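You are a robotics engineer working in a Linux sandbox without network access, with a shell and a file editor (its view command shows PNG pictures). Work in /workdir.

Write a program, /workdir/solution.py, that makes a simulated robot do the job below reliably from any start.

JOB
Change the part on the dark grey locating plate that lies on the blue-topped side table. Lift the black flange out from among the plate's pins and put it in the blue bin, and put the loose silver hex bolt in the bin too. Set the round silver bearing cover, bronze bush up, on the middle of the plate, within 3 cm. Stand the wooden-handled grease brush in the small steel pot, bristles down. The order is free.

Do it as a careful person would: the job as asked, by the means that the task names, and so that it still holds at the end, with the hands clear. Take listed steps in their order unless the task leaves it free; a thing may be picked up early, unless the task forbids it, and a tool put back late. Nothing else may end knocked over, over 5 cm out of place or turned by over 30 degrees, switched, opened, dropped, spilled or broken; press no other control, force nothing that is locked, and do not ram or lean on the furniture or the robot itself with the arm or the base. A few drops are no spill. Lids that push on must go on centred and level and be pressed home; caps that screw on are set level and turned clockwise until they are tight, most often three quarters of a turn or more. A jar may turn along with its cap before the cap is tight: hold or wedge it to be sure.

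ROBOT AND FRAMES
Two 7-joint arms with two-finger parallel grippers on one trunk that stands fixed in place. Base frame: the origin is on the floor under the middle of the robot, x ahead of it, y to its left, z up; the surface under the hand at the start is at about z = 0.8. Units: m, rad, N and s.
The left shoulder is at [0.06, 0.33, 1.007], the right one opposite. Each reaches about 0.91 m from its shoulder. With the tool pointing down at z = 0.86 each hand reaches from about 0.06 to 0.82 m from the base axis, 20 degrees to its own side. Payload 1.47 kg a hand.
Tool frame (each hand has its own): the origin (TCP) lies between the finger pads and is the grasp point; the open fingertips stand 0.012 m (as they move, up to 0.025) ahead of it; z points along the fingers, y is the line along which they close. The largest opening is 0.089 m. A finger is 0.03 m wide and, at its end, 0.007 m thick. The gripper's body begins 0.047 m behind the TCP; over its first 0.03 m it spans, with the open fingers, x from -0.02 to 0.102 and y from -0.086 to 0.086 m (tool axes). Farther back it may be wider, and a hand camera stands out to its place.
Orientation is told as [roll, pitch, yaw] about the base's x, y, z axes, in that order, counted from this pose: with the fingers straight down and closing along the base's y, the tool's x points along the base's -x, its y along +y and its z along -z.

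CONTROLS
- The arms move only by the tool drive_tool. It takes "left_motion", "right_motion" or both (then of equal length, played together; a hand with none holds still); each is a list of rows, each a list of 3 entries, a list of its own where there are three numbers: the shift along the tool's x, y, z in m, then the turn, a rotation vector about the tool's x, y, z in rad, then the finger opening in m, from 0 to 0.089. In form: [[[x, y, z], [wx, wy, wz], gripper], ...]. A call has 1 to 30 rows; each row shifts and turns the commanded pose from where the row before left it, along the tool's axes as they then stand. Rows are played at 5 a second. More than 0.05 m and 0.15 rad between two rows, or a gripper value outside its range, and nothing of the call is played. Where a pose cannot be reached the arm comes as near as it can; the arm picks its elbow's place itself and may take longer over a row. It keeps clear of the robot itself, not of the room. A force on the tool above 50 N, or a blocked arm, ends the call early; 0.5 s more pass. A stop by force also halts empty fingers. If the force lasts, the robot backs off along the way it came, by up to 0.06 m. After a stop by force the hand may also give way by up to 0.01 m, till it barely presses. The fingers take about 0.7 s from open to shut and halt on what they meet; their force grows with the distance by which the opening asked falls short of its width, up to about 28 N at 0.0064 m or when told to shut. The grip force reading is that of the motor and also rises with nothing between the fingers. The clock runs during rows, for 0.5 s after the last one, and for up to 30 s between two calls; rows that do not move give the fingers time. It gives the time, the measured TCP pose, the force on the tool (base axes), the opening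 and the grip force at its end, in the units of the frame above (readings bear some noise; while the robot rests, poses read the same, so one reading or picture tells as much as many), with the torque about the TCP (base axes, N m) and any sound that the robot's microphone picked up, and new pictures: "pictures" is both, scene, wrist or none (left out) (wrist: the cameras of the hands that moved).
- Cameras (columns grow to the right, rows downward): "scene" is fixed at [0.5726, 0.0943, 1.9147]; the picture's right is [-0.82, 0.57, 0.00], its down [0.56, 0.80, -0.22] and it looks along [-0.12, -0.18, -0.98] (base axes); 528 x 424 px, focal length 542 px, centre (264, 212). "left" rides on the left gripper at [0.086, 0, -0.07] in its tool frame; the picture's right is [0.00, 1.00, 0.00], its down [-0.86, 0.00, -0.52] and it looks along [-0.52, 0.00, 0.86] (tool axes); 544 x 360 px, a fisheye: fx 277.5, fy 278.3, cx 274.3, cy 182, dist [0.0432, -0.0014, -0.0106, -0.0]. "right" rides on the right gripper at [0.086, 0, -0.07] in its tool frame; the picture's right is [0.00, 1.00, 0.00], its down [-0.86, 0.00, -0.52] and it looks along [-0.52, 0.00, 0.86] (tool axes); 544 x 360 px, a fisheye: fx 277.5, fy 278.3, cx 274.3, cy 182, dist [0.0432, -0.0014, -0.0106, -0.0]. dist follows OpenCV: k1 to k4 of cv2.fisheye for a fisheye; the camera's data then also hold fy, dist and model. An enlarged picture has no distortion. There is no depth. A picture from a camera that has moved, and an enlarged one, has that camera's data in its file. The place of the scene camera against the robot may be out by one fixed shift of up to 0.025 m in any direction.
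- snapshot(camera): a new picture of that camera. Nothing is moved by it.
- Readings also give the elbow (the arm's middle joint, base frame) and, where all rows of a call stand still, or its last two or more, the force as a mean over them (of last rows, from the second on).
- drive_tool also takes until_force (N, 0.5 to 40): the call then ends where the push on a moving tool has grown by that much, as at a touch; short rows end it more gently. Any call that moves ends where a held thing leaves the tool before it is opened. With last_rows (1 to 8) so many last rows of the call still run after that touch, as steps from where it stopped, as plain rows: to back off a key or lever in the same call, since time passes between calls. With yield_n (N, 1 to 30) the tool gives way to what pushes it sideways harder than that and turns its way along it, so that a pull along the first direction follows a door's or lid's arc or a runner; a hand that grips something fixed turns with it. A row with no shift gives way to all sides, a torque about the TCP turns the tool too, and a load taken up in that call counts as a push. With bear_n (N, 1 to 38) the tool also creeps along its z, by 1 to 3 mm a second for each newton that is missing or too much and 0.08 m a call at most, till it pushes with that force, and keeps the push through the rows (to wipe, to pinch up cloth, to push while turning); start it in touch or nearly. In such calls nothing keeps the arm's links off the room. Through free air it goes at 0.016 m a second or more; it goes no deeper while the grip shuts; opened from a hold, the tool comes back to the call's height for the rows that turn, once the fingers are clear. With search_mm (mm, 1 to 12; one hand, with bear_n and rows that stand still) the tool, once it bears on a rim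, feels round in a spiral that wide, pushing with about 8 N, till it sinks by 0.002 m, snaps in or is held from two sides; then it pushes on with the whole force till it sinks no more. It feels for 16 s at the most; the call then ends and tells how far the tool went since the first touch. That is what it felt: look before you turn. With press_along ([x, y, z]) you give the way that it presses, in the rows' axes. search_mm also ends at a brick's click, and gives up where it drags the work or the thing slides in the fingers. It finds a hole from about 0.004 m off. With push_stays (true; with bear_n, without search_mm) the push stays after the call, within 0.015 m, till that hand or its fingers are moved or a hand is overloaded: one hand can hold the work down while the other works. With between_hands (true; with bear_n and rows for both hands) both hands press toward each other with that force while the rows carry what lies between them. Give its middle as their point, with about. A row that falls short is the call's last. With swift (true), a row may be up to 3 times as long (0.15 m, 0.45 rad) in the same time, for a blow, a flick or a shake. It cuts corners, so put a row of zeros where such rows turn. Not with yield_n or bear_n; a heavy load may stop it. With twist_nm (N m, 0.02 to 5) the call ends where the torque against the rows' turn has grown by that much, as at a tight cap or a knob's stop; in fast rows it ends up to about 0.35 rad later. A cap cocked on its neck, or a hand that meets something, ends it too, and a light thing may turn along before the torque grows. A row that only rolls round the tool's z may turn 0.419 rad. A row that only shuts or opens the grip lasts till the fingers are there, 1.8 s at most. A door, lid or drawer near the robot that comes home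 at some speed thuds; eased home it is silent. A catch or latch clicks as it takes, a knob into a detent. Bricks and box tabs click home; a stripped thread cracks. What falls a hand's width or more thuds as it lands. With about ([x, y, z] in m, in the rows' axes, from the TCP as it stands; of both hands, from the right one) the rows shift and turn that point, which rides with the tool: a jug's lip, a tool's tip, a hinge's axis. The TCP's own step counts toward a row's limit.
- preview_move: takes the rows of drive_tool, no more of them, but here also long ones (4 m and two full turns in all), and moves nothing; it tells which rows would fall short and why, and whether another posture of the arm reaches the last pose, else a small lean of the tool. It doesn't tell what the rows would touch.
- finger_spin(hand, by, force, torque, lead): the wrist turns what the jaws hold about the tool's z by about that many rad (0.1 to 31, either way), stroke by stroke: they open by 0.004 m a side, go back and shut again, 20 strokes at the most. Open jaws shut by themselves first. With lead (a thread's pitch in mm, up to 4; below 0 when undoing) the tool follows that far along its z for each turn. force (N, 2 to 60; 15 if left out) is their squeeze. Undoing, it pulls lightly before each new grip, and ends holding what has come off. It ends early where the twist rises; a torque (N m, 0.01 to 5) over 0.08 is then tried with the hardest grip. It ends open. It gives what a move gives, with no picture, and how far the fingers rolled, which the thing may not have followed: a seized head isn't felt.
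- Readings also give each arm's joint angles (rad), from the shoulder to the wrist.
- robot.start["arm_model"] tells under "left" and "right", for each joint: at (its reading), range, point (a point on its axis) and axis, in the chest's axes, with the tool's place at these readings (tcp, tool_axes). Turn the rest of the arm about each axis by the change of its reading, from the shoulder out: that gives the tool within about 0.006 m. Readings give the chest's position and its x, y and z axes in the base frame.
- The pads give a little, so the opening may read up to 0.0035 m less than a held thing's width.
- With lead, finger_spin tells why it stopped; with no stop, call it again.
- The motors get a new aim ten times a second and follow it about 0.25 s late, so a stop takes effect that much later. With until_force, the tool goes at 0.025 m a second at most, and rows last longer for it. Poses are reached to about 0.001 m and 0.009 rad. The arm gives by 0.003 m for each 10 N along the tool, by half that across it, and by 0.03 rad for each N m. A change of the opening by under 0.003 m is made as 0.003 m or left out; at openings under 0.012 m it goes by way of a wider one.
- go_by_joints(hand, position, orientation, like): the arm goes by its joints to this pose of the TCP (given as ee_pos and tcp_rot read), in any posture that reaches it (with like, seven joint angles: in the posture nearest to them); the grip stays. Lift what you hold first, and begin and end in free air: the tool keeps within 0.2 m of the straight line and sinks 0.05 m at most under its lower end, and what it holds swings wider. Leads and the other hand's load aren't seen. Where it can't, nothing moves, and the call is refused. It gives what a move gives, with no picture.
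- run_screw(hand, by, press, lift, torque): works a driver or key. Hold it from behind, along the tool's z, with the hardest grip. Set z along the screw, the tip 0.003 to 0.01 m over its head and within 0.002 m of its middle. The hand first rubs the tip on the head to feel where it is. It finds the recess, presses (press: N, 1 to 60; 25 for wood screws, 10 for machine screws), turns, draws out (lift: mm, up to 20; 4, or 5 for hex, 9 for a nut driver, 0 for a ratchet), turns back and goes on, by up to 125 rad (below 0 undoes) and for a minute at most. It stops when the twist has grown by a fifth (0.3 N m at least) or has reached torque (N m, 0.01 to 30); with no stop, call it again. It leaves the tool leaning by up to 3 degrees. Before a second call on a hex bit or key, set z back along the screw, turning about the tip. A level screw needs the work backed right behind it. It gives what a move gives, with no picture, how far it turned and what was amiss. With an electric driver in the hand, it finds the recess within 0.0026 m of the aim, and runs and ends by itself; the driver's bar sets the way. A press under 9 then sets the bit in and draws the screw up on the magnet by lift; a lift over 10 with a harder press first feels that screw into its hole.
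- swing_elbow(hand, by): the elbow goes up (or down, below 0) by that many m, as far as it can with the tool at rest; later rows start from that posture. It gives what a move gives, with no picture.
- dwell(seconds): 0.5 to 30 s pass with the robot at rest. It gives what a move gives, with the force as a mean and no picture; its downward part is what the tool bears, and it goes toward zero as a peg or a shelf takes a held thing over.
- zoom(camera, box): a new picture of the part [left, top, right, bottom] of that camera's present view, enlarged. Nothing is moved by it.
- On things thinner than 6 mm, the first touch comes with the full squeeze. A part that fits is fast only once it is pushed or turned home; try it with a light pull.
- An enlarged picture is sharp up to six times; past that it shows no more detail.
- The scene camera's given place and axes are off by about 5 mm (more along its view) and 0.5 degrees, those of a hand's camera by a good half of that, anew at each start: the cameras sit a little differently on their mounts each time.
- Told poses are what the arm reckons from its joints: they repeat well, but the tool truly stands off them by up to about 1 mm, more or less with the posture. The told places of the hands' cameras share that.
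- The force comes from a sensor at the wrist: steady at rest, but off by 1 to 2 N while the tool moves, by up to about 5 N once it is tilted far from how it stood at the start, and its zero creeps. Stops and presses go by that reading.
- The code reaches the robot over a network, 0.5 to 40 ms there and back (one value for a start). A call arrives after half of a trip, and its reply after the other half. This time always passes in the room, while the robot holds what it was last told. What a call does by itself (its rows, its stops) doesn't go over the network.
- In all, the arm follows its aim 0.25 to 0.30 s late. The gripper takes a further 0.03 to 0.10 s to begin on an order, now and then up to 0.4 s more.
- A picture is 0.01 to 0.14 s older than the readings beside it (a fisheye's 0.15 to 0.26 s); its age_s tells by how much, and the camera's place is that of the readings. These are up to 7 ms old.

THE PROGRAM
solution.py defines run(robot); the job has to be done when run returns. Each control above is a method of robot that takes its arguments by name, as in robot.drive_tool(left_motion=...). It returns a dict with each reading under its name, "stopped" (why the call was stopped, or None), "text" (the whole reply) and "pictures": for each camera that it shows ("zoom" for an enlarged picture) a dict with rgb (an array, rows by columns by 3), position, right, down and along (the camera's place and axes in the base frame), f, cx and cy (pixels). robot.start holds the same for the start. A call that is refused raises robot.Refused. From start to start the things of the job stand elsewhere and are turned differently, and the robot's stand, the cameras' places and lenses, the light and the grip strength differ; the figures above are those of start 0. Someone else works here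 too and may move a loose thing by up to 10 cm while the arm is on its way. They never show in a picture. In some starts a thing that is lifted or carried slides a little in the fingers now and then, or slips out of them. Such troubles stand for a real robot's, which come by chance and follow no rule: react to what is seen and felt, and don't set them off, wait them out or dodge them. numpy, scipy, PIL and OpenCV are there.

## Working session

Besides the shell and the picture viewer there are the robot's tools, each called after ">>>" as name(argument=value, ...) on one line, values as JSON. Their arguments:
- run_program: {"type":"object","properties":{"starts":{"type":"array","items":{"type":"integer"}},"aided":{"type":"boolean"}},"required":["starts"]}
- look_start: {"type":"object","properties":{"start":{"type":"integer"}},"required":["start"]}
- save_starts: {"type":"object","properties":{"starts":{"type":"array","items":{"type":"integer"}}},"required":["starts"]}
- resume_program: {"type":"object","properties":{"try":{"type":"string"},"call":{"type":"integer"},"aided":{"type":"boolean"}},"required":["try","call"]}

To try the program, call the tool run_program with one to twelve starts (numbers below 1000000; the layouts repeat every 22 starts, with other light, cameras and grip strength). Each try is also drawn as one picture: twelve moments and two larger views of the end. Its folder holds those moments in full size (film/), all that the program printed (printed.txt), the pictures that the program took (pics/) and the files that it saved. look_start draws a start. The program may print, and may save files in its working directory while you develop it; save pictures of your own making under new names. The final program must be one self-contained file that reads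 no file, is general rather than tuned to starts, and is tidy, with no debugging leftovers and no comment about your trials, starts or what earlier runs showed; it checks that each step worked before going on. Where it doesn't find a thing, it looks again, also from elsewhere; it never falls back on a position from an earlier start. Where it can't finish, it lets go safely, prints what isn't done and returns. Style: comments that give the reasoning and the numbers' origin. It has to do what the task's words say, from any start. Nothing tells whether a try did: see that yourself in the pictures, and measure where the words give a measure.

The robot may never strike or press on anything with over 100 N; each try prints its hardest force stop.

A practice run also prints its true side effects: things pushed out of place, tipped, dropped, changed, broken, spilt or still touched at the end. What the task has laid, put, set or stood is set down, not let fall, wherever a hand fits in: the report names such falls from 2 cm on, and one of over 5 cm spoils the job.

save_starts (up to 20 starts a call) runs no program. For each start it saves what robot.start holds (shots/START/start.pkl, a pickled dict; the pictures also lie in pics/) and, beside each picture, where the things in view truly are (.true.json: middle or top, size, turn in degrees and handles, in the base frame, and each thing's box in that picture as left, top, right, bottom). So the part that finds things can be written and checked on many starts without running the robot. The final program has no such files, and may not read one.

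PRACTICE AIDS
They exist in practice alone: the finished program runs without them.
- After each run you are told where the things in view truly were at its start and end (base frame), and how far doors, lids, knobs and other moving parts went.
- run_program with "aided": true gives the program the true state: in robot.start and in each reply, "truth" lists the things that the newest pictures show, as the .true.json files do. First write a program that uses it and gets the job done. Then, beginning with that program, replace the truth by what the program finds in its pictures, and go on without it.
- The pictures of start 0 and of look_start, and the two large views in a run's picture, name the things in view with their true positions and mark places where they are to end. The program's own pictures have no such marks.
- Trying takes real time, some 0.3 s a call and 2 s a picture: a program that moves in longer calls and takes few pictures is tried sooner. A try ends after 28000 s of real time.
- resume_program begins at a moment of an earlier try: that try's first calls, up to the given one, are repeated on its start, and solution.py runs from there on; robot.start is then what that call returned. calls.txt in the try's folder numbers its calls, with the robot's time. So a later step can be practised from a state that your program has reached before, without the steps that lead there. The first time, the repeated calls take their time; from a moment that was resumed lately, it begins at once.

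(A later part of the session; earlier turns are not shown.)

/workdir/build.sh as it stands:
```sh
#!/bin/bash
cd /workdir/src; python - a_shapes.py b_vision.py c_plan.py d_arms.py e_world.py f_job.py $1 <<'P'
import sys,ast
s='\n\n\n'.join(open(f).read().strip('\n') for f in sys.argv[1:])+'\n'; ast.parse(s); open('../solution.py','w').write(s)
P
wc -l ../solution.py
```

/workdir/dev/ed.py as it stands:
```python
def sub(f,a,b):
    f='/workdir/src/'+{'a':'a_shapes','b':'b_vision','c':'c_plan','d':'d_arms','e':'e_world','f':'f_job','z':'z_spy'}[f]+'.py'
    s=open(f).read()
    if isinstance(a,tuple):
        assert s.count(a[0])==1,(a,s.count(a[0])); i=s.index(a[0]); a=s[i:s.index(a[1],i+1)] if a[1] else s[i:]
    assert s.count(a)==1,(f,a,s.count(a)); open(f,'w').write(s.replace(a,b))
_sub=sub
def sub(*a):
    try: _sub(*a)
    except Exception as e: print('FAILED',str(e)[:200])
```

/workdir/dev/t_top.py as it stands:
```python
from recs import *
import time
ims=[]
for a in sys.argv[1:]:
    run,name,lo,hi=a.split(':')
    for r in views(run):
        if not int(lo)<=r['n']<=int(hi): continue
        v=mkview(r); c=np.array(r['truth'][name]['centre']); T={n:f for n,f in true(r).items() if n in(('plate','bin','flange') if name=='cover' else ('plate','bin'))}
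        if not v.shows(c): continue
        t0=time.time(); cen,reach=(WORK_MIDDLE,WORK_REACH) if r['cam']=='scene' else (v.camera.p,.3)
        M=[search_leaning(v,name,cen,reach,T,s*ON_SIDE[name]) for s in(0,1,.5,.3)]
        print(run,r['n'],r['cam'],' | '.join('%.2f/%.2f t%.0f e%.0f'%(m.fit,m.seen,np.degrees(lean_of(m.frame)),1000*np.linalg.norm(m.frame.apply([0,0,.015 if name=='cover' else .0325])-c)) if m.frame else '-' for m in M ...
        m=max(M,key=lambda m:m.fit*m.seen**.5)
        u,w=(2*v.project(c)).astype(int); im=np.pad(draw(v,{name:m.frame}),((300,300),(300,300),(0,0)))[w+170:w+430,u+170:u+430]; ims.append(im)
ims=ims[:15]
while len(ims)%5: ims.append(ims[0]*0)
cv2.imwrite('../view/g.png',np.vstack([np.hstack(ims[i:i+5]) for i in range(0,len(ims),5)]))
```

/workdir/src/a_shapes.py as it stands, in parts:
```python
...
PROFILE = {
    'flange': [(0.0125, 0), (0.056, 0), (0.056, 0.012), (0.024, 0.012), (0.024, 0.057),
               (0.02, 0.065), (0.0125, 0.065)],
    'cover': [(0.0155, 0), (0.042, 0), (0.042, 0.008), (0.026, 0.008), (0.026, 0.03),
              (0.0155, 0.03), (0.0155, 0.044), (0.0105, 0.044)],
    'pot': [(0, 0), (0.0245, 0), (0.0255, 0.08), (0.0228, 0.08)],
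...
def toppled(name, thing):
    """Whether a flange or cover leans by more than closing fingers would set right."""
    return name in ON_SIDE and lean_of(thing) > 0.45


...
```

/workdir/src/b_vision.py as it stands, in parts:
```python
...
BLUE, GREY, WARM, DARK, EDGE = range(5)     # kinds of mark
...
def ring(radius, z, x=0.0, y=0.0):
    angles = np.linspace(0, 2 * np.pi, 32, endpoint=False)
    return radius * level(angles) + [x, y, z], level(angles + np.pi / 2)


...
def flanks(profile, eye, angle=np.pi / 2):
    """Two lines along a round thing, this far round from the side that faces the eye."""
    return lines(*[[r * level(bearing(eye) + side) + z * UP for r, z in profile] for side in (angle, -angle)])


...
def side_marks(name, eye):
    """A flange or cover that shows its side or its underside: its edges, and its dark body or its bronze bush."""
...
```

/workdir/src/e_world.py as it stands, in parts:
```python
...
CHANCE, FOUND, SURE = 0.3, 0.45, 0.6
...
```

View /workdir/view/g.png

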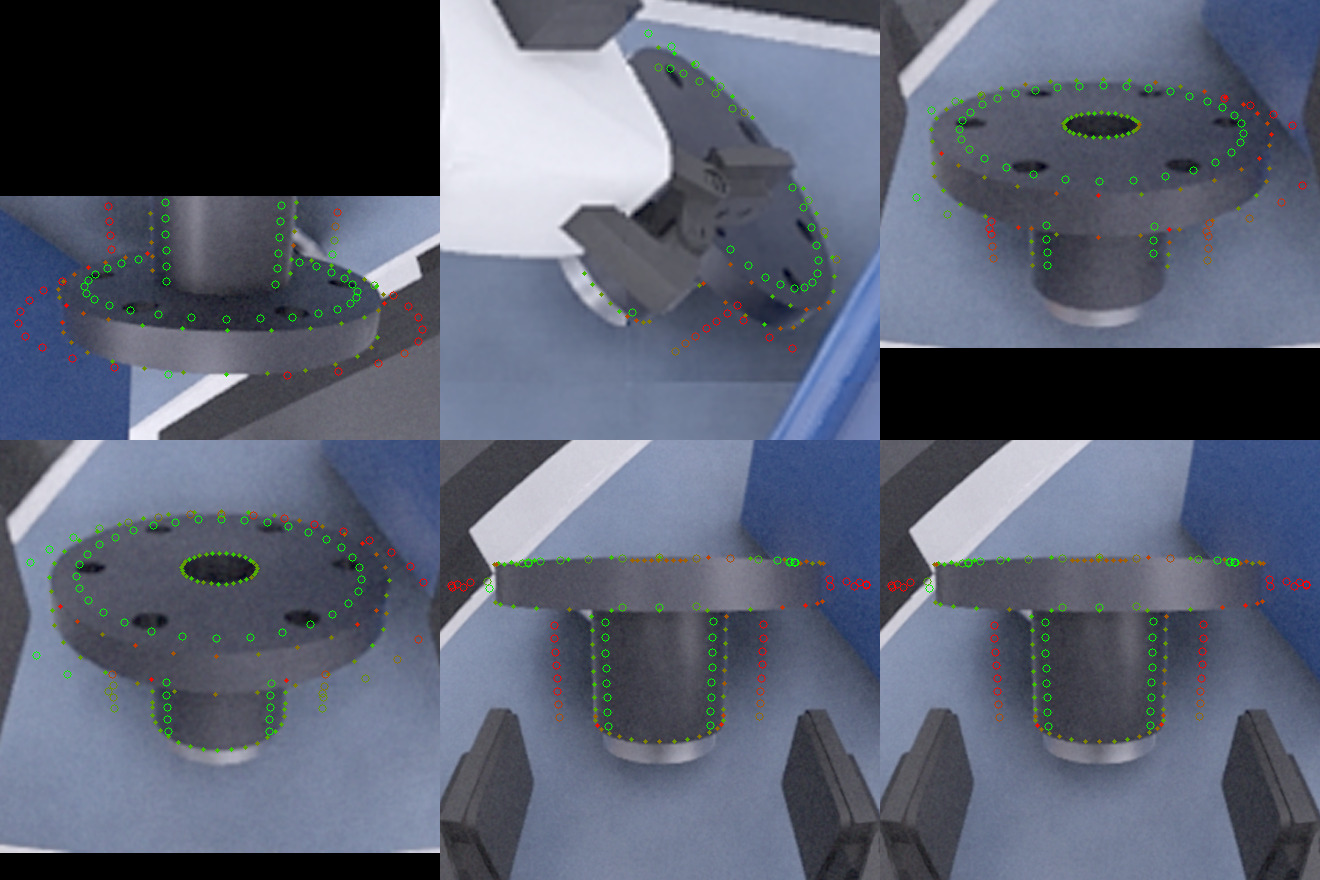

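```bash
cd /workdir/dev && python - <<'P'
from ed import sub
sub('b',("def side_marks(name, eye):","def mark_groups"),'''def side_marks(name, eye):
    """A flange or cover that shows its side or its underside. It lies in its own shadow, so darkness tells little."""
    profile = PROFILE[name]
    edges = [(EDGE, 2, ring(*profile[1])), (EDGE, 2, ring(*profile[2])),
             (EDGE, 2, flanks(profile[3:5], eye)), (EDGE, 1, ring(*profile[4]))]
    if name == 'cover':
        return edges + [(EDGE, 1, flanks(profile[5:7], eye)), (EDGE, 1, ring(*profile[6])),
                        (WARM, 2, flanks(profile[5:7], eye, 0.4)), (WARM, -2, flanks(profile[3:5], eye, 0.4))]
    return edges + [(EDGE, 1, ring(*profile[0])), (EDGE, 1, ring(*profile[-1])),
                    (DARK, 1, ring(0.047, 0)), (DARK, 1, ring(0.047, 0.012)), (DARK, -1, ring(0.07, 0.006))]


''')
sub('e',"""        # For the same reason a poor fit, even in plain view, does not tell that the bolt is gone.
        return False if match.fit < CHANCE or (plain and name != 'bolt') else None
""","""        # For the same reason a poor fit, even in plain view, does not tell that the bolt is gone.
        # Nor does it for a toppled thing, whose lower edges are lost in its shadow.
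        faint = name == 'bolt' or toppled(name, match.frame)
        return False if match.fit < CHANCE or (plain and not faint) else None
""")
P
python t_top.py 016_start120:flange:60:70 014_start126:flange:35:48 015_start137:cover:100:105;  python t_top4.py 017_start120:flange:24,28,50,115,117,123; cd ..; ./build.sh z_spy.py
```

```text
24 right fit 0.45 seen 0.73 lean 124/123 [-0. -1. -0.] edge 0.53
28 scene fit 0.54 seen 0.39 lean 124/123 [ 3.  1. -0.] edge 0.58
50 right fit 0.49 seen 0.79 lean 124/123 [-1.  2. -0.] edge 0.50
115 right fit 0.58 seen 0.94 lean 124/123 [-2.  2. -0.] edge 0.57
117 right fit 0.48 seen 0.94 lean 124/123 [-3.  2. -0.] edge 0.55
123 right fit 0.54 seen 0.76 lean 124/123 [-1.  2. -0.] edge 0.57
1692 ../solution.pyTraceback (most recent call last):
  File "/workdir/dev/t_top.py", line 11, in <module>
    M=[search_leaning(v,name,cen,reach,T,s*ON_SIDE[name]) for s in(0,1,.5,.3)]
       ^^^^^^^^^^^^^^
NameError: name 'search_leaning' is not defined
```

>>> resume_program(try="016_start120", call=61, aided=true)

```text
start 120: the program ran to its end; ended at 552 s after 240 calls; force stops 0; side effects: none; picture: runs/018_start120/film.png
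truly, at the start (base frame, m): dark drive flange middle [0.78, -0.05, 0.846], turned -90.0 degrees; parts bin middle [0.504, 0.163, 0.862], turned 161.0 degrees; hex bolt middle [0.376, -0.007, 0.807], turned -90.0 degrees; bearing cover middle [0.589, -0.158, 0.815], turned 110.0 degrees; dark locating plate middle [0.78, -0.05, 0.846], turned -90.0 degrees; grease brush middle [0.36, -0.155, 0.811], turned -90.0 degrees; brush pot top [0.665, 0.155, 0.804], turned -88.0 degrees; bronze bush of cover one middle [0.589, -0.158, 0.834], slid to 0.0 (shut 0.0, open 0.014); brush pot middle [0.665, 0.155, 0.84], turned -88.0 degrees
truly, at the end (base frame, m): dark drive flange middle [0.494, 0.142, 0.836], turned -173.0 degrees; parts bin middle [0.504, 0.165, 0.862], turned 160.0 degrees; hex bolt middle [0.527, 0.229, 0.811], turned -42.0 degrees; bearing cover middle [0.779, -0.052, 0.829], turned 138.0 degrees; dark locating plate middle [0.78, -0.05, 0.846], turned -90.0 degrees; grease brush middle [0.665, 0.157, 0.886], turned -34.0 degrees; brush pot top [0.665, 0.155, 0.804], turned -89.0 degrees
truly, parts that move: bronze bush of cover one slides from 0 (shut) to 14 (open) mm: 0 at the start, 0 to 0 on the way, 0 at the end
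Setback: the flange could not be set down
Setback: stopped in row 7 (right hand): the held thing left the tool
Setback: stopped in row 5 (left hand): the held thing left the tool
Setback: stopped in row 4 (left hand): the held thing left the tool
```

>>> resume_program(try="014_start126", call=33, aided=true)

```text
start 126: the program ran to its end; ended at 296 s after 150 calls; force stops 0; side effects: none; picture: runs/019_start126/film.png
truly, at the start (base frame, m): dark drive flange middle [0.78, -0.05, 0.846], turned -90.0 degrees; parts bin middle [0.401, 0.172, 0.862], turned 164.0 degrees; hex bolt middle [0.376, -0.007, 0.807], turned -90.0 degrees; bearing cover middle [0.573, -0.102, 0.815], turned 31.0 degrees; dark locating plate middle [0.78, -0.05, 0.846], turned -90.0 degrees; grease brush middle [0.36, -0.155, 0.811], turned -90.0 degrees; brush pot top [0.453, -0.081, 0.804], turned -82.0 degrees; brush pot middle [0.453, -0.081, 0.84], turned -82.0 degrees; bronze bush of cover one middle [0.573, -0.102, 0.834], slid to 0.0 (shut 0.0, open 0.014)
truly, at the end (base frame, m): dark drive flange middle [0.712, -0.045, 0.879], turned -72.0 degrees; parts bin middle [0.457, 0.188, 0.862], turned 164.0 degrees; hex bolt middle [0.475, 0.215, 0.811], turned -13.0 degrees; bearing cover middle [0.573, -0.102, 0.815], turned 31.0 degrees; dark locating plate middle [0.78, -0.05, 0.846], turned -90.0 degrees; grease brush middle [0.456, -0.076, 0.886], turned 139.0 degrees; brush pot top [0.453, -0.081, 0.804], turned -82.0 degrees
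truly, parts that move: bronze bush of cover one slides from 0 (shut) to 14 (open) mm: 0 at the start, 0 to 0 on the way, 0 at the end
Setback: no grip on the flange is in reach and has room
Setback: no grip on the flange is in reach and has room
Setback: no grip on the flange is in reach and has room
Setback: no grip on the flange is in reach and has room
Setback: no grip on the flange is in reach and has room
Setback: no grip on the flange is in reach and has room
Setback: no grip on the flange is in reach and has room
Setback: no grip on the flange is in reach and has room
Not done: the cover was not seen in its place (plate).
Not done: the flange was not seen in its place (bin).
```

>>> resume_program(try="015_start137", call=100, aided=true)

```text
start 137: the program ran to its end; ended at 410 s after 136 calls; force stops 0; side effects: none; picture: runs/020_start137/film.png
truly, at the start (base frame, m): dark drive flange middle [0.73, -0.1, 0.846], turned -90.0 degrees; parts bin middle [0.37, 0.117, 0.862], turned -49.0 degrees; hex bolt middle [0.326, -0.057, 0.807], turned -90.0 degrees; bearing cover middle [0.478, -0.271, 0.815], turned 113.0 degrees; dark locating plate middle [0.73, -0.1, 0.846], turned -90.0 degrees; grease brush middle [0.31, -0.205, 0.811], turned -90.0 degrees; brush pot top [0.534, -0.132, 0.804], turned -141.0 degrees; bronze bush of cover one middle [0.478, -0.271, 0.834], slid to 0.0 (shut 0.0, open 0.014); brush pot middle [0.534, -0.132, 0.84], turned -141.0 degrees
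truly, at the end (base frame, m): dark drive flange middle [0.395, 0.133, 0.836], turned -15.0 degrees; parts bin middle [0.37, 0.117, 0.862], turned -49.0 degrees; hex bolt middle [0.321, 0.073, 0.811], turned -52.0 degrees; bearing cover middle [0.728, -0.099, 0.829], turned -56.0 degrees; dark locating plate middle [0.73, -0.1, 0.846], turned -90.0 degrees; grease brush middle [0.536, -0.125, 0.886], turned -30.0 degrees; brush pot top [0.534, -0.132, 0.804], turned -141.0 degrees
truly, parts that move: bronze bush of cover one slides from 0 (shut) to 14 (open) mm: 0 at the start, 0 to 0 on the way, 0 at the end
Setback: no grip on the bolt is in reach and has room
```

```bash
cd /workdir && ls && ls src dev runs | head -150 && cat build.sh
```

```text
build.sh
dev
pics
runs
shots
solution.py
src
src_v16
start0
view
dev:
cal.pkl
common.py
crops.py
data.py
ed.py
exp_head.py
grid.py
lint.py
m1.py
m2.py
m3.py
o_bin.py
recs.py
sum.sh
t_b2.py
t_b3.py
t_b4.py
t_b5.py
t_bend.py
t_bin.py
t_bin2.py
t_bolt.py
t_cal.py
t_cal2.py
t_case.py
t_ears.py
t_fing.py
t_fing2.py
t_fing3.py
t_fing4.py
t_fp.py
t_goal.py
t_hand.py
t_held.py
t_inpot.py
t_lean.py
t_mc.py
t_mc2.py
t_mc3.py
t_plain.py
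t_plan.py
t_plan2.py
t_plan3.py
t_scene.py
t_slips.py
t_top.py
t_top2.py
t_top3.py
t_top4.py
t_v.py
t_w.py
vis.py

runs:
003_start0
004_start0
005_start0
005_start1
005_start9
006_start0
006_start11
006_start14
006_start16
006_start2
006_start20
006_start3
006_start5
006_start7
006_start8
007_start0
007_start3
008_start0
008_start2
008_start20
008_start3
009_start22
009_start23
009_start26
009_start27
009_start28
009_start32
009_start34
009_start35
009_start38
009_start40
009_start42
009_start43
010_start27
011_start27
011_start42
011_start43
011_start44
011_start46
011_start47
011_start51
011_start52
011_start53
011_start58
011_start59
011_start61
012_start53
012_start67
012_start70
012_start72
012_start76
012_start77
012_start78
012_start79
012_start82
012_start84
012_start85
012_start86
013_start110
013_start111
013_start112
013_start113
013_start114
013_start115
013_start116
013_start117
013_start118
013_start119
013_start120
013_start121
014_start122
014_start123
014_start124
014_start125
014_start126
014_start127
014_start128
014_start129
014_start130
014_start131
014_start132
014_start134
015_start126
015_start129
015_start132
015_start135
015_start136
015_start137
015_start138
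015_start139
015_start140
015_start141
015_start142
015_start143
016_start110
#!/bin/bash
cd /workdir/src; python - a_shapes.py b_vision.py c_plan.py d_arms.py e_world.py f_job.py $1 <<'P'
import sys,ast
s='\n\n\n'.join(open(f).read().strip('\n') for f in sys.argv[1:])+'\n'; ast.parse(s); open('../solution.py','w').write(s)
P
wc -l ../solution.py
```

```bash
cd /workdir && cat src/a_shapes.py && cat src/b_vision.py | head -330
```

```text
"""Change the part on the locating plate and tidy away the bolt and the brush.

Each thing is known by its shape only; where it is comes from the pictures.
Each transfer runs: find everything from above, plan grip and set-down together, look again
from close by, grip, check the width, carry, look again, lower until it touches, let go.
The next look from above checks the result; whatever is not in its place then is done again.
Units are m, rad and N, in the robot's base frame unless a comment says otherwise.
"""
from collections import namedtuple
from contextlib import suppress
from functools import lru_cache
from itertools import product

import cv2
import numpy as np
from scipy.spatial import ConvexHull, cKDTree
from scipy.spatial.transform import Rotation, Slerp

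# ---------------------------------------------------------------------------
# Shapes. Sizes were measured on close pictures of the parts and of the gripper.
# ---------------------------------------------------------------------------

UP = np.array([0.0, 0.0, 1.0])
TABLE_Z = 0.8                       # from the task
OPEN = 0.089                        # the gripper's largest opening

# Round things as outlines of (radius, height), standing the way they are to end.
PROFILE = {
    'flange': [(0.0125, 0), (0.056, 0), (0.056, 0.012), (0.024, 0.012), (0.024, 0.057),
               (0.02, 0.065), (0.0125, 0.065)],
    'cover': [(0.0155, 0), (0.042, 0), (0.042, 0.008), (0.026, 0.008), (0.026, 0.03),
              (0.0155, 0.03), (0.0155, 0.044), (0.0105, 0.044)],
    'pot': [(0, 0), (0.0245, 0), (0.0255, 0.08), (0.0228, 0.08)],
    'brush': [(0, 0), (0.0108, 0), (0.012, 0.025), (0.011, 0.045), (0.0087, 0.155),
              (0.005, 0.165), (0, 0.165)],
    'bolt': [(0, 0), (0.009, 0), (0.009, 0.008), (0.005, 0.008), (0.005, 0.048), (0, 0.048)],
}
LYING = {'brush': 0.012, 'bolt': 0.008}     # these lie on their side, with the axis this high
# A toppled flange or cover rests on its two outer edges, which puts its axis this far from upright.
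ON_SIDE = {'flange': 2.17, 'cover': 2.21}
LEVER = {'plate': 0.165, 'bin': 0.12, 'brush': 0.08, 'bolt': 0.024}        # half lengths of the oblong things
POT_FLOOR = 0.004
PLATE_HALF, PLATE_TOP = (0.125, 0.165), 0.014
PINS = [(0.055, -0.092), (-0.08, 0.054), (0.055, 0.074)]        # from the plate's middle
PIN_PROFILE = [(0.025, 0.014), (0.025, 0.034), (0.011, 0.05), (0.01, 0.078), (0.004, 0.092), (0, 0.092)]
# The bin's x runs from its low front wall to its back wall, which has a ledge inside.
# Over the front wall the side walls turn inward by as much as that ledge.
BIN_HALF, BIN_FOOT = (0.1175, 0.0735), (0.114, 0.07)
BIN_TOP, BIN_LIP, BIN_FLOOR, BIN_WALL, BIN_LEDGE = 0.125, 0.063, 0.003, 0.003, 0.011


class Frame(namedtuple('Frame', 'p R')):
    """A place and the axes there (the columns of R)."""

    def apply(self, points):
        return np.asarray(points) @ self.R.T + self.p

    def inverse(self):
        return Frame(-self.R.T @ self.p, self.R.T)

    def __matmul__(self, other):
        return Frame(self.apply(other.p), self.R @ other.R)

    @property
    def axis(self):
        return self.R[:, 2]


class Pose(namedtuple('Pose', 'p heading tilt')):
    """A tool pose with the fingers closing along a level line.

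    heading is the compass direction of the camera's side of the tool; a positive tilt
    swings the fingers from straight down toward it, which raises the camera.
    """

    @property
    def frame(self):
        return Frame(self.p, turn('z', self.heading) @ turn('y', -self.tilt) @ np.diag([1.0, -1.0, -1.0]))

    def at_height(self, z):
        return self._replace(p=np.array([self.p[0], self.p[1], z]))

    def raised(self, by):
        return self._replace(p=self.p + by * UP)


STILL = Frame(np.zeros(3), np.eye(3))


def turn(axis, angle):
    return Rotation.from_euler(axis, angle).as_matrix()


def wrap(angle):
    return (angle + np.pi) % (2 * np.pi) - np.pi


def unit(v):
    return v / (np.linalg.norm(v, axis=-1, keepdims=True) + 1e-12)


def bearing(v):
    return np.arctan2(v[..., 1], v[..., 0])


def level(angle):
    """The level unit vector at this bearing."""
    return np.stack([np.cos(angle), np.sin(angle), np.zeros_like(angle)], -1)


def apart(a, b):
    """The distance between two places as seen from above."""
    return float(np.hypot(a[0] - b[0], a[1] - b[1]))


def spaced(a, b, step):
    """Points from a to b, at most step apart."""
    return np.linspace(a, b, int(np.ceil(np.linalg.norm(np.subtract(b, a)) / step)) + 1)


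def revolve(profile, step):
    """Points on the surface of a round thing."""
    rings = [r * level(np.linspace(0, 2 * np.pi, int(2 * np.pi * r / step) + 2)) + z * UP
             for a, b in zip(profile, profile[1:]) for r, z in spaced(a, b, step)]
    return np.vstack(rings)


def ball(radius):
    return radius * unit(block([-1] * 3, [1] * 3, 0.25))


def block(low, high, step):
    """Points on the faces of a box."""
    grid = np.stack(np.meshgrid(*[spaced(a, b, step) for a, b in zip(low, high)]), -1).reshape(-1, 3)
    return grid[(np.isclose(grid, low) | np.isclose(grid, high)).any(1)]


@lru_cache(None)
def solid_parts(name, step):
    """A thing's surface as point sets, each about convex, without the faces that others stand on."""
    if name == 'plate':
        return [revolve(PIN_PROFILE, step) + [x, y, 0] for x, y in PINS]
    if name == 'bin':
        x, y = BIN_HALF
        return [block((-x, y - BIN_WALL, 0), (x, y, BIN_TOP), step),
                block((-x, -y, 0), (x, BIN_WALL - y, BIN_TOP), step),
                block((x - BIN_LEDGE, -y, 0), (x, y, BIN_TOP), step),
                block((-x, -y, 0), (2 * BIN_WALL - x, y, BIN_LIP), step),
                block((-x, y - BIN_LEDGE, 0), (BIN_WALL - x, y, BIN_TOP), step),
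                block((-x, -y, 0), (BIN_WALL - x, BIN_LEDGE - y, BIN_TOP), step)]
    profile = PROFILE[name]
    return [revolve(pair, step) for pair in zip(profile, profile[1:])]


def middle(name, thing):
    return thing.apply([0, 0, PROFILE[name][-1][1] / 2]) if name in PROFILE else thing.p


def radius_of(name):
    return max(radius for radius, _ in PROFILE[name])


def lean_of(thing):
    return np.arccos(min(thing.axis[2], 1))


def toppled(name, thing):
    """Whether a flange or cover leans by more than closing fingers would set right."""
    return name in ON_SIDE and lean_of(thing) > 0.45


def yaw_of(name, thing):
    """Which way a thing points; 0 for one that is round from above."""
    if name in LYING or toppled(name, thing):
        return bearing(thing.axis)
    return 0.0 if name in PROFILE else bearing(thing.R[:, 0])


def lever_of(name, thing):
    """How far a thing's outline moves for each rad that it turns on the ground."""
    return radius_of(name) if toppled(name, thing) else LEVER.get(name, 0)


def shifted_by(name, before, after):
    """How far a thing's outer parts have moved."""
    return (apart(middle(name, before), middle(name, after))
            + lever_of(name, after) * abs(wrap(yaw_of(name, after) - yaw_of(name, before))))


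def ground_at(things, places):
    """The height of what one would stand on at these places: table, plate or the bin's floor."""
    places = np.asarray(places)[..., :2]
    ground = np.full(places.shape[:-1], TABLE_Z)
    for name, half, z in (('plate', PLATE_HALF, PLATE_TOP), ('bin', BIN_HALF, BIN_FLOOR)):
        if name in things:
            over = (np.abs((places - things[name].p[:2]) @ things[name].R[:2, :2]) < half).all(-1)
            ground = np.where(over, TABLE_Z + z, ground)
    return ground


def gap_to(things, places):
    """How far each place is, as seen from above, from anything that stands up from the ground."""
    solids = np.vstack([thing.apply(part) for name, thing in things.items() for part in solid_parts(name, 0.01)])
    return cKDTree(solids[:, :2]).query(places[..., :2])[0]


def depth_within(outline, places):
    """How far inside the convex hull of an outline each place lies; below 0 outside."""
    sides = ConvexHull(outline).equations
    return -(places[..., :2] @ sides[:, :2].T + sides[:, 2]).max(-1)


def supports(name, things):
    """Plate and bin stand on the table; the others may also rest on or in those two."""
    return things if name in PROFILE else {}


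def by_opening(opening, values):
    """The finger linkage was measured at these four openings."""
    return float(np.interp(opening, [0.02, 0.045, 0.06, OPEN], values))


def finger_reach(opening):
    """How far the fingertips stand ahead of the TCP."""
    return by_opening(opening, [0.025, 0.0235, 0.021, 0.012])


@lru_cache(100)
def hand_parts(opening, step):
    """The gripper's surface in the tool frame, as convex point sets."""
    parts = [block((-0.022, -0.051, -0.08), (0.03, 0.051, -0.047), step),           # palm, thickening backward
             block((-0.03, -0.05, -0.11), (0.034, 0.05, -0.08), step),
             block((-0.038, -0.047, -0.15), (0.038, 0.047, -0.11), step),
             revolve([(0.04, -0.27), (0.04, -0.15)], step),                         # wrist
             block((-0.057, -0.016, -0.119), (-0.03, 0.016, -0.083), step),         # box on the back
             block([-0.013] * 3, [0.013] * 3, step) @ turn('y', -0.54).T + [0.091, 0, -0.083],   # camera
             spaced((0.035, 0, -0.12), (0.08, 0, -0.09), step)]                     # its stalk
    tip, half = finger_reach(opening), opening / 2
    # The outer link runs from the finger's root out to a knuckle and back into the palm.
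    knuckle = (0, by_opening(opening, [0.061, 0.072, 0.0775, 0.086]),
               by_opening(opening, [-0.044, -0.051, -0.056, -0.069]))
    link = np.vstack([spaced((0, half + 0.016, tip - 0.042), knuckle, step),
                      spaced(knuckle, (0, 0.05, knuckle[2] - 0.022), step), [(0, half, tip - 0.05)]])
    finger = [block((-0.015, half, tip - 0.05), (0.015, half + 0.007, tip), step),
              block((-0.012, half, tip - 0.05), (0.012, half + 0.014, tip - 0.011), step),
              np.vstack([link + [x, 0, 0] for x in spaced(-0.007, 0.007, step)])]
    return parts + finger + [part * [1, -1, 1] for part in finger]



# ---------------------------------------------------------------------------
# Seeing. Each thing has marks: places on or beside it where a picture should show an edge
# or a colour. Its pose is the one whose marks, projected into the picture, fit best.
# ---------------------------------------------------------------------------

BLUE, GREY, WARM, DARK, EDGE = range(5)     # kinds of mark
WORK_MIDDLE, WORK_REACH = np.array([0.6, 0, TABLE_Z]), 0.45     # the square ahead that the arms can work in
DIRECTIONS = 8                              # edges are told apart by direction in this many steps
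STEEP = np.sin(np.radians(35))              # seen flatter than this, a thing has the room behind it, not the table

Marks = namedtuple('Marks', 'points tangents kinds weights')
# fit is about 0.1 by chance and 1 for a perfect match; seen is the share of the marks in view.
Match = namedtuple('Match', 'frame fit seen')


def ramp(x, zero, one):
    return np.clip((x - zero) / (one - zero), 0, 1)


def log_colours(picture, floor=8):
    """In logarithms, light and colour cast are mere offsets. The floor calms the grain in the dark."""
    return np.log(cv2.GaussianBlur(picture['rgb'].astype(np.float32), (0, 0), 0.7) + floor)


def table_colour(picture):
    """The table top's colour as this camera renders it."""
    view = View(picture, 0)
    ahead = block((0.3, -0.2, TABLE_Z), (0.9, 0.25, TABLE_Z), 0.005)
    logs = log_colours(picture)[view.pixels(view.project(ahead[view.shows(ahead)]))]
    logs = logs[logs[:, 1] > np.log(60)]
    blueness = logs[:, 2] - logs[:, 0]
    # Straight ahead of the robot, about a third is greyer than the top (plate, arms) and a seventh is bluer (bin).
    guess = np.percentile(blueness, 57)
    for _ in range(3):
        top = np.abs(blueness - guess) < 0.06
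        guess = np.median(blueness[top])
    return np.median(logs[top], axis=0)


class View:
    """A picture, with a map for each kind of mark that tells from 0 to 255 how well a pixel suits it."""

    def __init__(self, picture, table, robot_parts=(), error=STILL):
        self.picture = picture
        axes = np.array([picture[key] for key in ('right', 'down', 'along')]).T
        self.camera = Frame(np.array(picture['position']), axes) @ error
        logs = log_colours(picture) - table
        # Against the table top the bin is 0.2 to 0.8 bluer; steel is 0.2 less blue, wood and bronze 0.55 or more.
        blueness = logs[..., 2] - logs[..., 0]
        # A glare on steel, burnt out to white, has lost the colour cast and must not pass for wood.
        warm = ramp(blueness, -0.36, -0.48) * ramp(picture['rgb'][..., 2].astype(np.float32), 240, 215)
        colours = [ramp(blueness, 0.1, 0.25), ramp(blueness, -0.06, -0.15) - warm, warm, ramp(logs[..., 1], -0.2, -0.9)]
        self.maps = [(255 * m).astype(np.uint8) for m in colours + self._edges()]
        self.covered = np.pad(np.zeros(np.subtract(blueness.shape, 4), np.uint8), 2, constant_values=1)
        self.cover(robot_parts)

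    def cover(self, parts):
        """Mark what these convex parts hide."""
        self.softened = {}
        for part in parts:
            ahead = part[(part - self.camera.p) @ self.camera.axis > 0.005]
            if len(ahead):
                outline = cv2.convexHull(self.project(ahead).astype(np.int32))
                cv2.fillConvexPoly(self.covered, outline, 1)
                cv2.polylines(self.covered, [outline], True, 1, 5)

    def _edges(self):
        logs = log_colours(self.picture, 25)
        dx, dy = cv2.Sobel(logs, -1, 1, 0), cv2.Sobel(logs, -1, 0, 1)
        # With doubled angles an edge counts alike whichever of its sides is the brighter one.
        doubled, power = ((dy - 1j * dx) ** 2).sum(2), (dx ** 2 + dy ** 2).sum(2) + 1e-9
        strength = np.sqrt(power)
        # Any edge well above the grain comes near 1 along its crest.
        crest = strength / (cv2.dilate(strength, np.ones((5, 5))) + 3 * np.median(strength))
        return [crest * np.clip((doubled * np.complex64(np.exp(-2j * np.pi * k / DIRECTIONS))).real / power, 0, 1) ** 2
                for k in range(DIRECTIONS)]

    def project(self, points):
        lens = self.picture
        x, y, z = np.moveaxis((points - self.camera.p) @ self.camera.R, -1, 0)
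        if lens.get('model') == 'fisheye':
            aside = np.hypot(x, y) + 1e-9
            angle = np.minimum(np.arctan2(aside, z), 1.5)
            scale = angle * np.polyval([*lens['dist'][::-1], 1], angle ** 2) / aside
        else:
            scale = 1 / np.maximum(z, 1e-3)
        return np.stack([lens['cx'] + lens['f'] * scale * x, lens['cy'] + lens.get('fy', lens['f']) * scale * y], -1)

    def soften(self, slack, place):
        """The maps, widened so that a mark near this place still scores when it is off by slack."""
        n = int(round(min(12, slack * self.picture['f'] / np.linalg.norm(place - self.camera.p))))
        if n not in self.softened:
            disc = cv2.getStructuringElement(cv2.MORPH_ELLIPSE, (2 * n + 1, 2 * n + 1))
            maps = np.array([cv2.GaussianBlur(cv2.dilate(m, disc) if kind >= EDGE else m, (0, 0), 0.4 + 0.5 * n)
                             for kind, m in enumerate(self.maps)])
            # What the robot hides, or lies outside the picture, speaks neither for nor against a pose.
            maps[:EDGE, self.covered > 0], maps[EDGE:, self.covered > 0] = 128, 50
            self.softened[n] = maps
        return self.softened[n]

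    def pixels(self, places):
        rows, columns = self.covered.shape
        return np.clip(places[..., 1], 0, rows - 1).astype(int), np.clip(places[..., 0], 0, columns - 1).astype(int)

    def shows(self, points):
        return self.covered[self.pixels(self.project(points))] == 0

    def read(self, maps, points, tangents, kinds):
        places = self.project(points)
        direction = np.round(bearing(self.project(points + 1e-4 * tangents) - places) * DIRECTIONS / np.pi).astype(int)
        return maps[(kinds + (kinds == EDGE) * (direction % DIRECTIONS), *self.pixels(places))] / np.float32(255)


def ring(radius, z, x=0.0, y=0.0):
    angles = np.linspace(0, 2 * np.pi, 32, endpoint=False)
    return radius * level(angles) + [x, y, z], level(angles + np.pi / 2)


def lines(*paths, step=0.005):
    """Points and tangents along paths of straight pieces."""
    pieces = [spaced(a, b, step) for path in paths for a, b in zip(path, path[1:])]
    return np.vstack([(p[1:] + p[:-1]) / 2 for p in pieces]), np.vstack([unit(p[1:] - p[:-1]) for p in pieces])


def rectangle(half, grow, z):
    x, y = np.add(half, grow)
    return lines([(x, y, z), (-x, y, z), (-x, -y, z), (x, -y, z), (x, y, z)], step=0.015)


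def flanks(profile, eye, angle=np.pi / 2):
    """Two lines along a round thing, this far round from the side that faces the eye."""
    return lines(*[[r * level(bearing(eye) + side) + z * UP for r, z in profile] for side in (angle, -angle)])


def plate_marks():
    """A grey rectangle with three dark pins."""
    groups = [(EDGE, 4, rectangle(PLATE_HALF, 0, PLATE_TOP)),
              (GREY, 2, rectangle(PLATE_HALF, -0.01, PLATE_TOP)), (GREY, -2, rectangle(PLATE_HALF, 0.012, 0.007))]
    for x, y in PINS:
        groups += [(EDGE, 0.5, ring(0.025, 0.034, x, y)),
                   (DARK, 1, ring(0.016, 0.0445, x, y)), (DARK, -1, ring(0.036, 0.034, x, y))]
    return groups


def bin_marks():
    """A blue box. From straight above, only the ledge and the side walls' front ends tell front from back."""
    (x, y), top, lip = BIN_HALF, BIN_TOP, BIN_LIP

    def rim(grow):
        side = np.array([(-x - grow, y + grow, lip), (-x - grow, y + grow, top), (x + grow, y + grow, top)])
        return lines([*side, *(side[::-1] * [1, -1, 1]), side[0]], step=0.01)

    def front_ends(*path):
        return lines(*[[(a - x, side * (y - b), top) for a, b in path] for side in (1, -1)], step=0.002)

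    ledge = lines([(x - BIN_LEDGE, side * (y - BIN_LEDGE), top - BIN_LEDGE) for side in (1, -1)])
    return [(EDGE, 5, rim(0)), (EDGE, 1, ledge), (EDGE, 1, front_ends((0, 0.002), (0, BIN_LEDGE))),
            (EDGE, 2, rectangle(BIN_FOOT, 0, 0)), (EDGE, 1, rectangle(BIN_FOOT, -0.002, BIN_FLOOR)),
            (BLUE, 3, rim(-0.003)), (BLUE, 1, front_ends((0.002, 0.003), (0.002, 0.009))), (BLUE, -3, rim(0.008)),
            (BLUE, 1, rectangle(BIN_FOOT, -0.015, BIN_FLOOR)), (BLUE, -3, rectangle(BIN_FOOT, 0.012, 0))]


def bolt_marks(eye):
    """The bolt lies with its x up and its tip 3 mm down. It looks grey only where it mirrors the room: on the
    head's top, on the next face if seen from aside, and on the shank in a band half way round toward the eye."""
    def band(path, step):
        path = np.array(path) @ turn('z', bearing(eye) / 2).T
        return lines(path - np.outer(path[:, 2] / 0.048, [0.003, 0, 0]), step=step)

    def faces(path, step):
        angles = (0, np.copysign(np.pi / 3, bearing(eye))) if abs(bearing(eye)) > np.pi / 6 else (0,)
        return lines(*[np.array(path) @ turn('z', angle).T for angle in angles], step=step)

    head = [(0.008, y, z) for y, z in ((-0.0046, 0.008), (-0.0046, 0), (0.0046, 0), (0.0046, 0.008))]
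    shank = [(0.003, y, z) for y, z in ((-0.004, 0.01), (-0.004, 0.048), (0.004, 0.048), (0.004, 0.01))]
    around = [(0.005, y, z) for y, z in ((0.009, 0.012), (0.009, 0.054), (-0.009, 0.054), (-0.009, 0.012))]
    behind = [(0.005, y, z) for y, z in ((0.013, 0.008), (0.008, -0.007), (-0.008, -0.007), (-0.013, 0.008))]
    return [(EDGE, 2, faces(head, 0.002)), (EDGE, 3, band(shank, 0.003)),
            (GREY, 1.5, faces([(0.008, -0.004, 0.004), (0.008, 0.004, 0.004)], 0.001)),
            (GREY, 3, band([(0.005, 0, 0.01), (0.005, 0, 0.047)], 0.002)),
            (GREY, -3, band(around, 0.003)), (GREY, -2, lines(behind, step=0.003))]


def side_marks(name, eye):
    """A flange or cover that shows its side or its underside. It lies in its own shadow, so darkness tells little."""
    profile = PROFILE[name]
    edges = [(EDGE, 2, ring(*profile[1])), (EDGE, 2, ring(*profile[2])),
             (EDGE, 2, flanks(profile[3:5], eye)), (EDGE, 1, ring(*profile[4]))]
    if name == 'cover':
        return edges + [(EDGE, 1, flanks(profile[5:7], eye)), (EDGE, 1, ring(*profile[6])),
                        (WARM, 2, flanks(profile[5:7], eye, 0.4)), (WARM, -2, flanks(profile[3:5], eye, 0.4))]
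    return edges + [(EDGE, 1, ring(*profile[0])), (EDGE, 1, ring(*profile[-1])),
                    (DARK, 1, ring(0.047, 0)), (DARK, 1, ring(0.047, 0.012)), (DARK, -1, ring(0.07, 0.006))]


def mark_groups(name, eye):
    """(kind, weight, points and tangents) in the thing's frame. The plainer a feature shows, the more it weighs.
    Each colour also has marks of opposite weight where it must not be, so that a bare surface scores nothing."""
    if name == 'plate':
        return plate_marks()
    if name == 'bin':
        return bin_marks()
    if name == 'bolt':
        return bolt_marks(eye)
    if name == 'flange':                    # a dark bore in a bright hub, which unlike the cover's is not bronze
        return [(EDGE, 2, ring(0.0125, 0.065)), (EDGE, 2, ring(0.02, 0.065)), (EDGE, 3, ring(0.056, 0.012)),
                (DARK, 2, ring(0.008, 0.065)), (DARK, -2, ring(0.016, 0.065)), (WARM, -3, ring(0.014, 0.065))]
    if name == 'cover':                     # with the bronze bush up
        return [(EDGE, 3, ring(0.042, 0.008)), (EDGE, 1.5, ring(0.0155, 0.044)), (EDGE, 1.5, ring(0.0105, 0.044)),
                (WARM, 3, ring(0.013, 0.044)), (WARM, -3, ring(0.034, 0.008))]
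    profile = PROFILE[name]
    if name == 'pot':
        # Its outside mirrors the table, which leaves the rim and, from above, the grey inside to go by.
        rim, sides = [(EDGE, 3, ring(0.0255, 0.08)), (EDGE, 3, ring(0.0228, 0.08))], flanks(profile[1:3], eye)
        if unit(eye - 0.08 * UP)[2] < STEEP:
            return rim + [(EDGE, 6, sides)]
        return rim + [(EDGE, 1, sides), (GREY, 2, ring(0.019, 0.08)), (GREY, -2, ring(0.032, 0.08))]
    # On the brush, the steel ferrule between warm bristles and warm handle tells which end is which.
    bristles, ferrule, handle = [flanks(part, eye, 0.4) for part in (profile[1:3], profile[2:4], profile[3:6])]
    around = flanks([(0, -0.008), (0.018, 0), (0.015, 0.165), (0, 0.173)], eye)
    return [(EDGE, 3, flanks(profile[1:-1], eye)), *[(EDGE, 1, ring(r, z)) for r, z in profile[1:4]],
            (WARM, 1.5, bristles), (WARM, -1.5, ferrule), (WARM, 3, handle), (WARM, -3, around)]


def inside(name, points, grow):
    """Which points, in the thing's frame, lie within it once it is grown by that much."""
    x, y, z = np.moveaxis(points, -1, 0)

    def within(profile, radius):
        radii, heights = np.array(profile).T
        widest = np.maximum if grow > 0 else np.minimum
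        return radius < widest(*[np.interp(z + dz, heights, radii, -1, -1) for dz in (grow, -grow)]) + grow

    if name in PROFILE:
        return within(PROFILE[name], np.hypot(x, y))
    half = PLATE_HALF if name == 'plate' else BIN_HALF
    out = np.maximum(np.abs(x) - half[0], np.abs(y) - half[1])
    if name == 'plate':
        nearest_pin = np.min([np.hypot(x - px, y - py) for px, py in PINS], axis=0)
        return (out < grow) & (z < PLATE_TOP - 0.001) | within(PIN_PROFILE, nearest_pin)
    out = out + (BIN_HALF[0] - BIN_FOOT[0]) * (1 - z / BIN_TOP)
    top = np.where((x < 0) & (np.abs(y) < half[1] - BIN_LEDGE - grow), BIN_LIP, BIN_TOP)
    return (out < grow) & (out > -BIN_WALL - abs(grow)) & (z < top + grow)


def in_the_way(name, points, eye, grow, stretch=(0.003, 0.25)):
    """Whether the thing lies on this stretch of the line from each point to the eye, all in its frame."""
    steps = np.arange(*stretch, 0.003)[:, None, None]
    return inside(name, points + steps * unit(eye - points), grow).any(0)


def hidden_by(others, points, eye):
    hidden = np.zeros(len(points), bool)
    for name, frame in others.items():
        hidden |= in_the_way(name, frame.inverse().apply(points), frame.inverse().apply(eye), 0.003)
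    return hidden


def gather(groups):
    return Marks(*map(np.concatenate, zip(*[
        (points, tangents, np.full(len(points), kind), np.full(len(points), weight / len(points)))
        for kind, weight, (points, tangents) in groups])))


def marks_of(name, thing, eye):
    """The marks that the thing itself leaves in sight of the eye, weighted so that a perfect match scores 1."""
    eye = thing.inverse().apply(eye)
    from_side = toppled(name, thing) or (name in ON_SIDE and eye[2] < 0)
    marks = gather((side_marks if from_side else mark_groups)(name, eye))
    # A mark beside the thing is also of no use with the thing behind it.
    beside = ~inside(name, marks.points, 0.002) & (marks.weights < 0)
    keep = ~(beside & in_the_way(name, marks.points, eye, 0.001, (-0.15, 0)))
    if name != 'bolt':                      # whose marks all face the eye
        keep &= ~in_the_way(name, marks.points, eye, -0.0007)
    points, tangents, kinds, weights = [field[keep] for field in marks]
    return Marks(thing.apply(points), tangents @ thing.R.T, kinds, weights / max(weights.clip(0).sum(), 1e-9))


def resting(name, place, yaw, things, lean):
    """The thing as it stands, leans or lies at this place on the table, on the plate or in the bin."""
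    place = np.array([place[0], place[1], ground_at(things, place)])
    if not lean:
        return Frame(place, turn('z', yaw))
    height = LYING.get(name, max(r * np.sin(lean) - z * np.cos(lean) for r, z in PROFILE[name]))
    foot = place + height * UP - PROFILE[name][-1][1] / 2 * np.sin(lean) * level(yaw)
    return Frame(foot, turn('z', yaw + np.pi) @ turn('y', -lean))


def sweep(view, name, centre, reach, others, lean):
    """The likeliest resting poses on a grid round the centre, by the marks that show from above."""
    model = resting(name, (0, 0), 0.0, {}, lean)
    lever = lever_of(name, model)
    step = max(round(lever / 20, 3), 0.002)                     # about a fortieth of its length
    turns = 1 if not lever else 36 if lever < 0.03 else 72      # each moves its ends by about two steps
    marks = marks_of(name, model, 100 * UP)
    points, tangents = marks.points - TABLE_Z * UP, marks.tangents
    n, pad = int(reach / step), int(np.hypot(*points[:, :2].T).max() / step) + 1
    grid = np.moveaxis(np.mgrid[-n - pad:n + pad + 1, -n - pad:n + pad + 1], 0, -1) * step + centre[:2]
    grid = np.dstack([grid, ground_at(supports(name, others), grid)])
    maps = view.soften(0.8 * step, grid[n + pad, n + pad])

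    # With the picture redrawn from above at a mark's height, moving the thing is a mere shift.
    @lru_cache(None)
    def from_above(height, kind, direction):
        return view.read(maps, grid + height * step * UP, level(direction * np.pi / DIRECTIONS), kind)

    best, best_yaw = np.full((2 * n + 1,) * 2, -1, np.float32), np.zeros((2 * n + 1,) * 2)
    for yaw in np.linspace(0, 2 * np.pi, turns, endpoint=False):
        cells = np.round(points @ turn('z', yaw).T / step).astype(int) + [pad, pad, 0]
        directions = np.round((bearing(tangents) + yaw) * DIRECTIONS / np.pi) % DIRECTIONS * (marks.kinds == EDGE)
        score = sum(np.float32(weight) * from_above(height, kind, direction)[i:i + 2 * n + 1, j:j + 2 * n + 1]
                    for (i, j, height), kind, direction, weight in zip(cells, marks.kinds, directions, marks.weights))
        best_yaw[score > best] = yaw
        best = np.maximum(best, score)
    peaks = np.argwhere(best == cv2.dilate(best, np.ones((9, 9))))
    peaks = peaks[np.argsort(-best[tuple(peaks.T)])[:150]]
    places = grid[tuple((peaks + pad).T)]
    clear = ~hidden_by(others, places + points[:, 2].max() * UP, view.camera.p)
    return [(place, best_yaw[i, j]) for place, (i, j) in zip(places[clear], peaks[clear])]


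def align(view, marks, pivot, shifts, turns):
    """The small motion that makes the marks fit best, and their score then. shifts and turns (about
    the pivot) are vectors that say in which ways, and by about how much, they may be off. Each round
    tries a cloud of motions and draws the next cloud round the best fifth, on ever sharper maps."""
    moves = np.array([[*shift, 0, 0, 0] for shift in shifts] + [[0, 0, 0, *spin] for spin in turns])

    def scores(amounts, slack):
        twists = amounts @ moves
```

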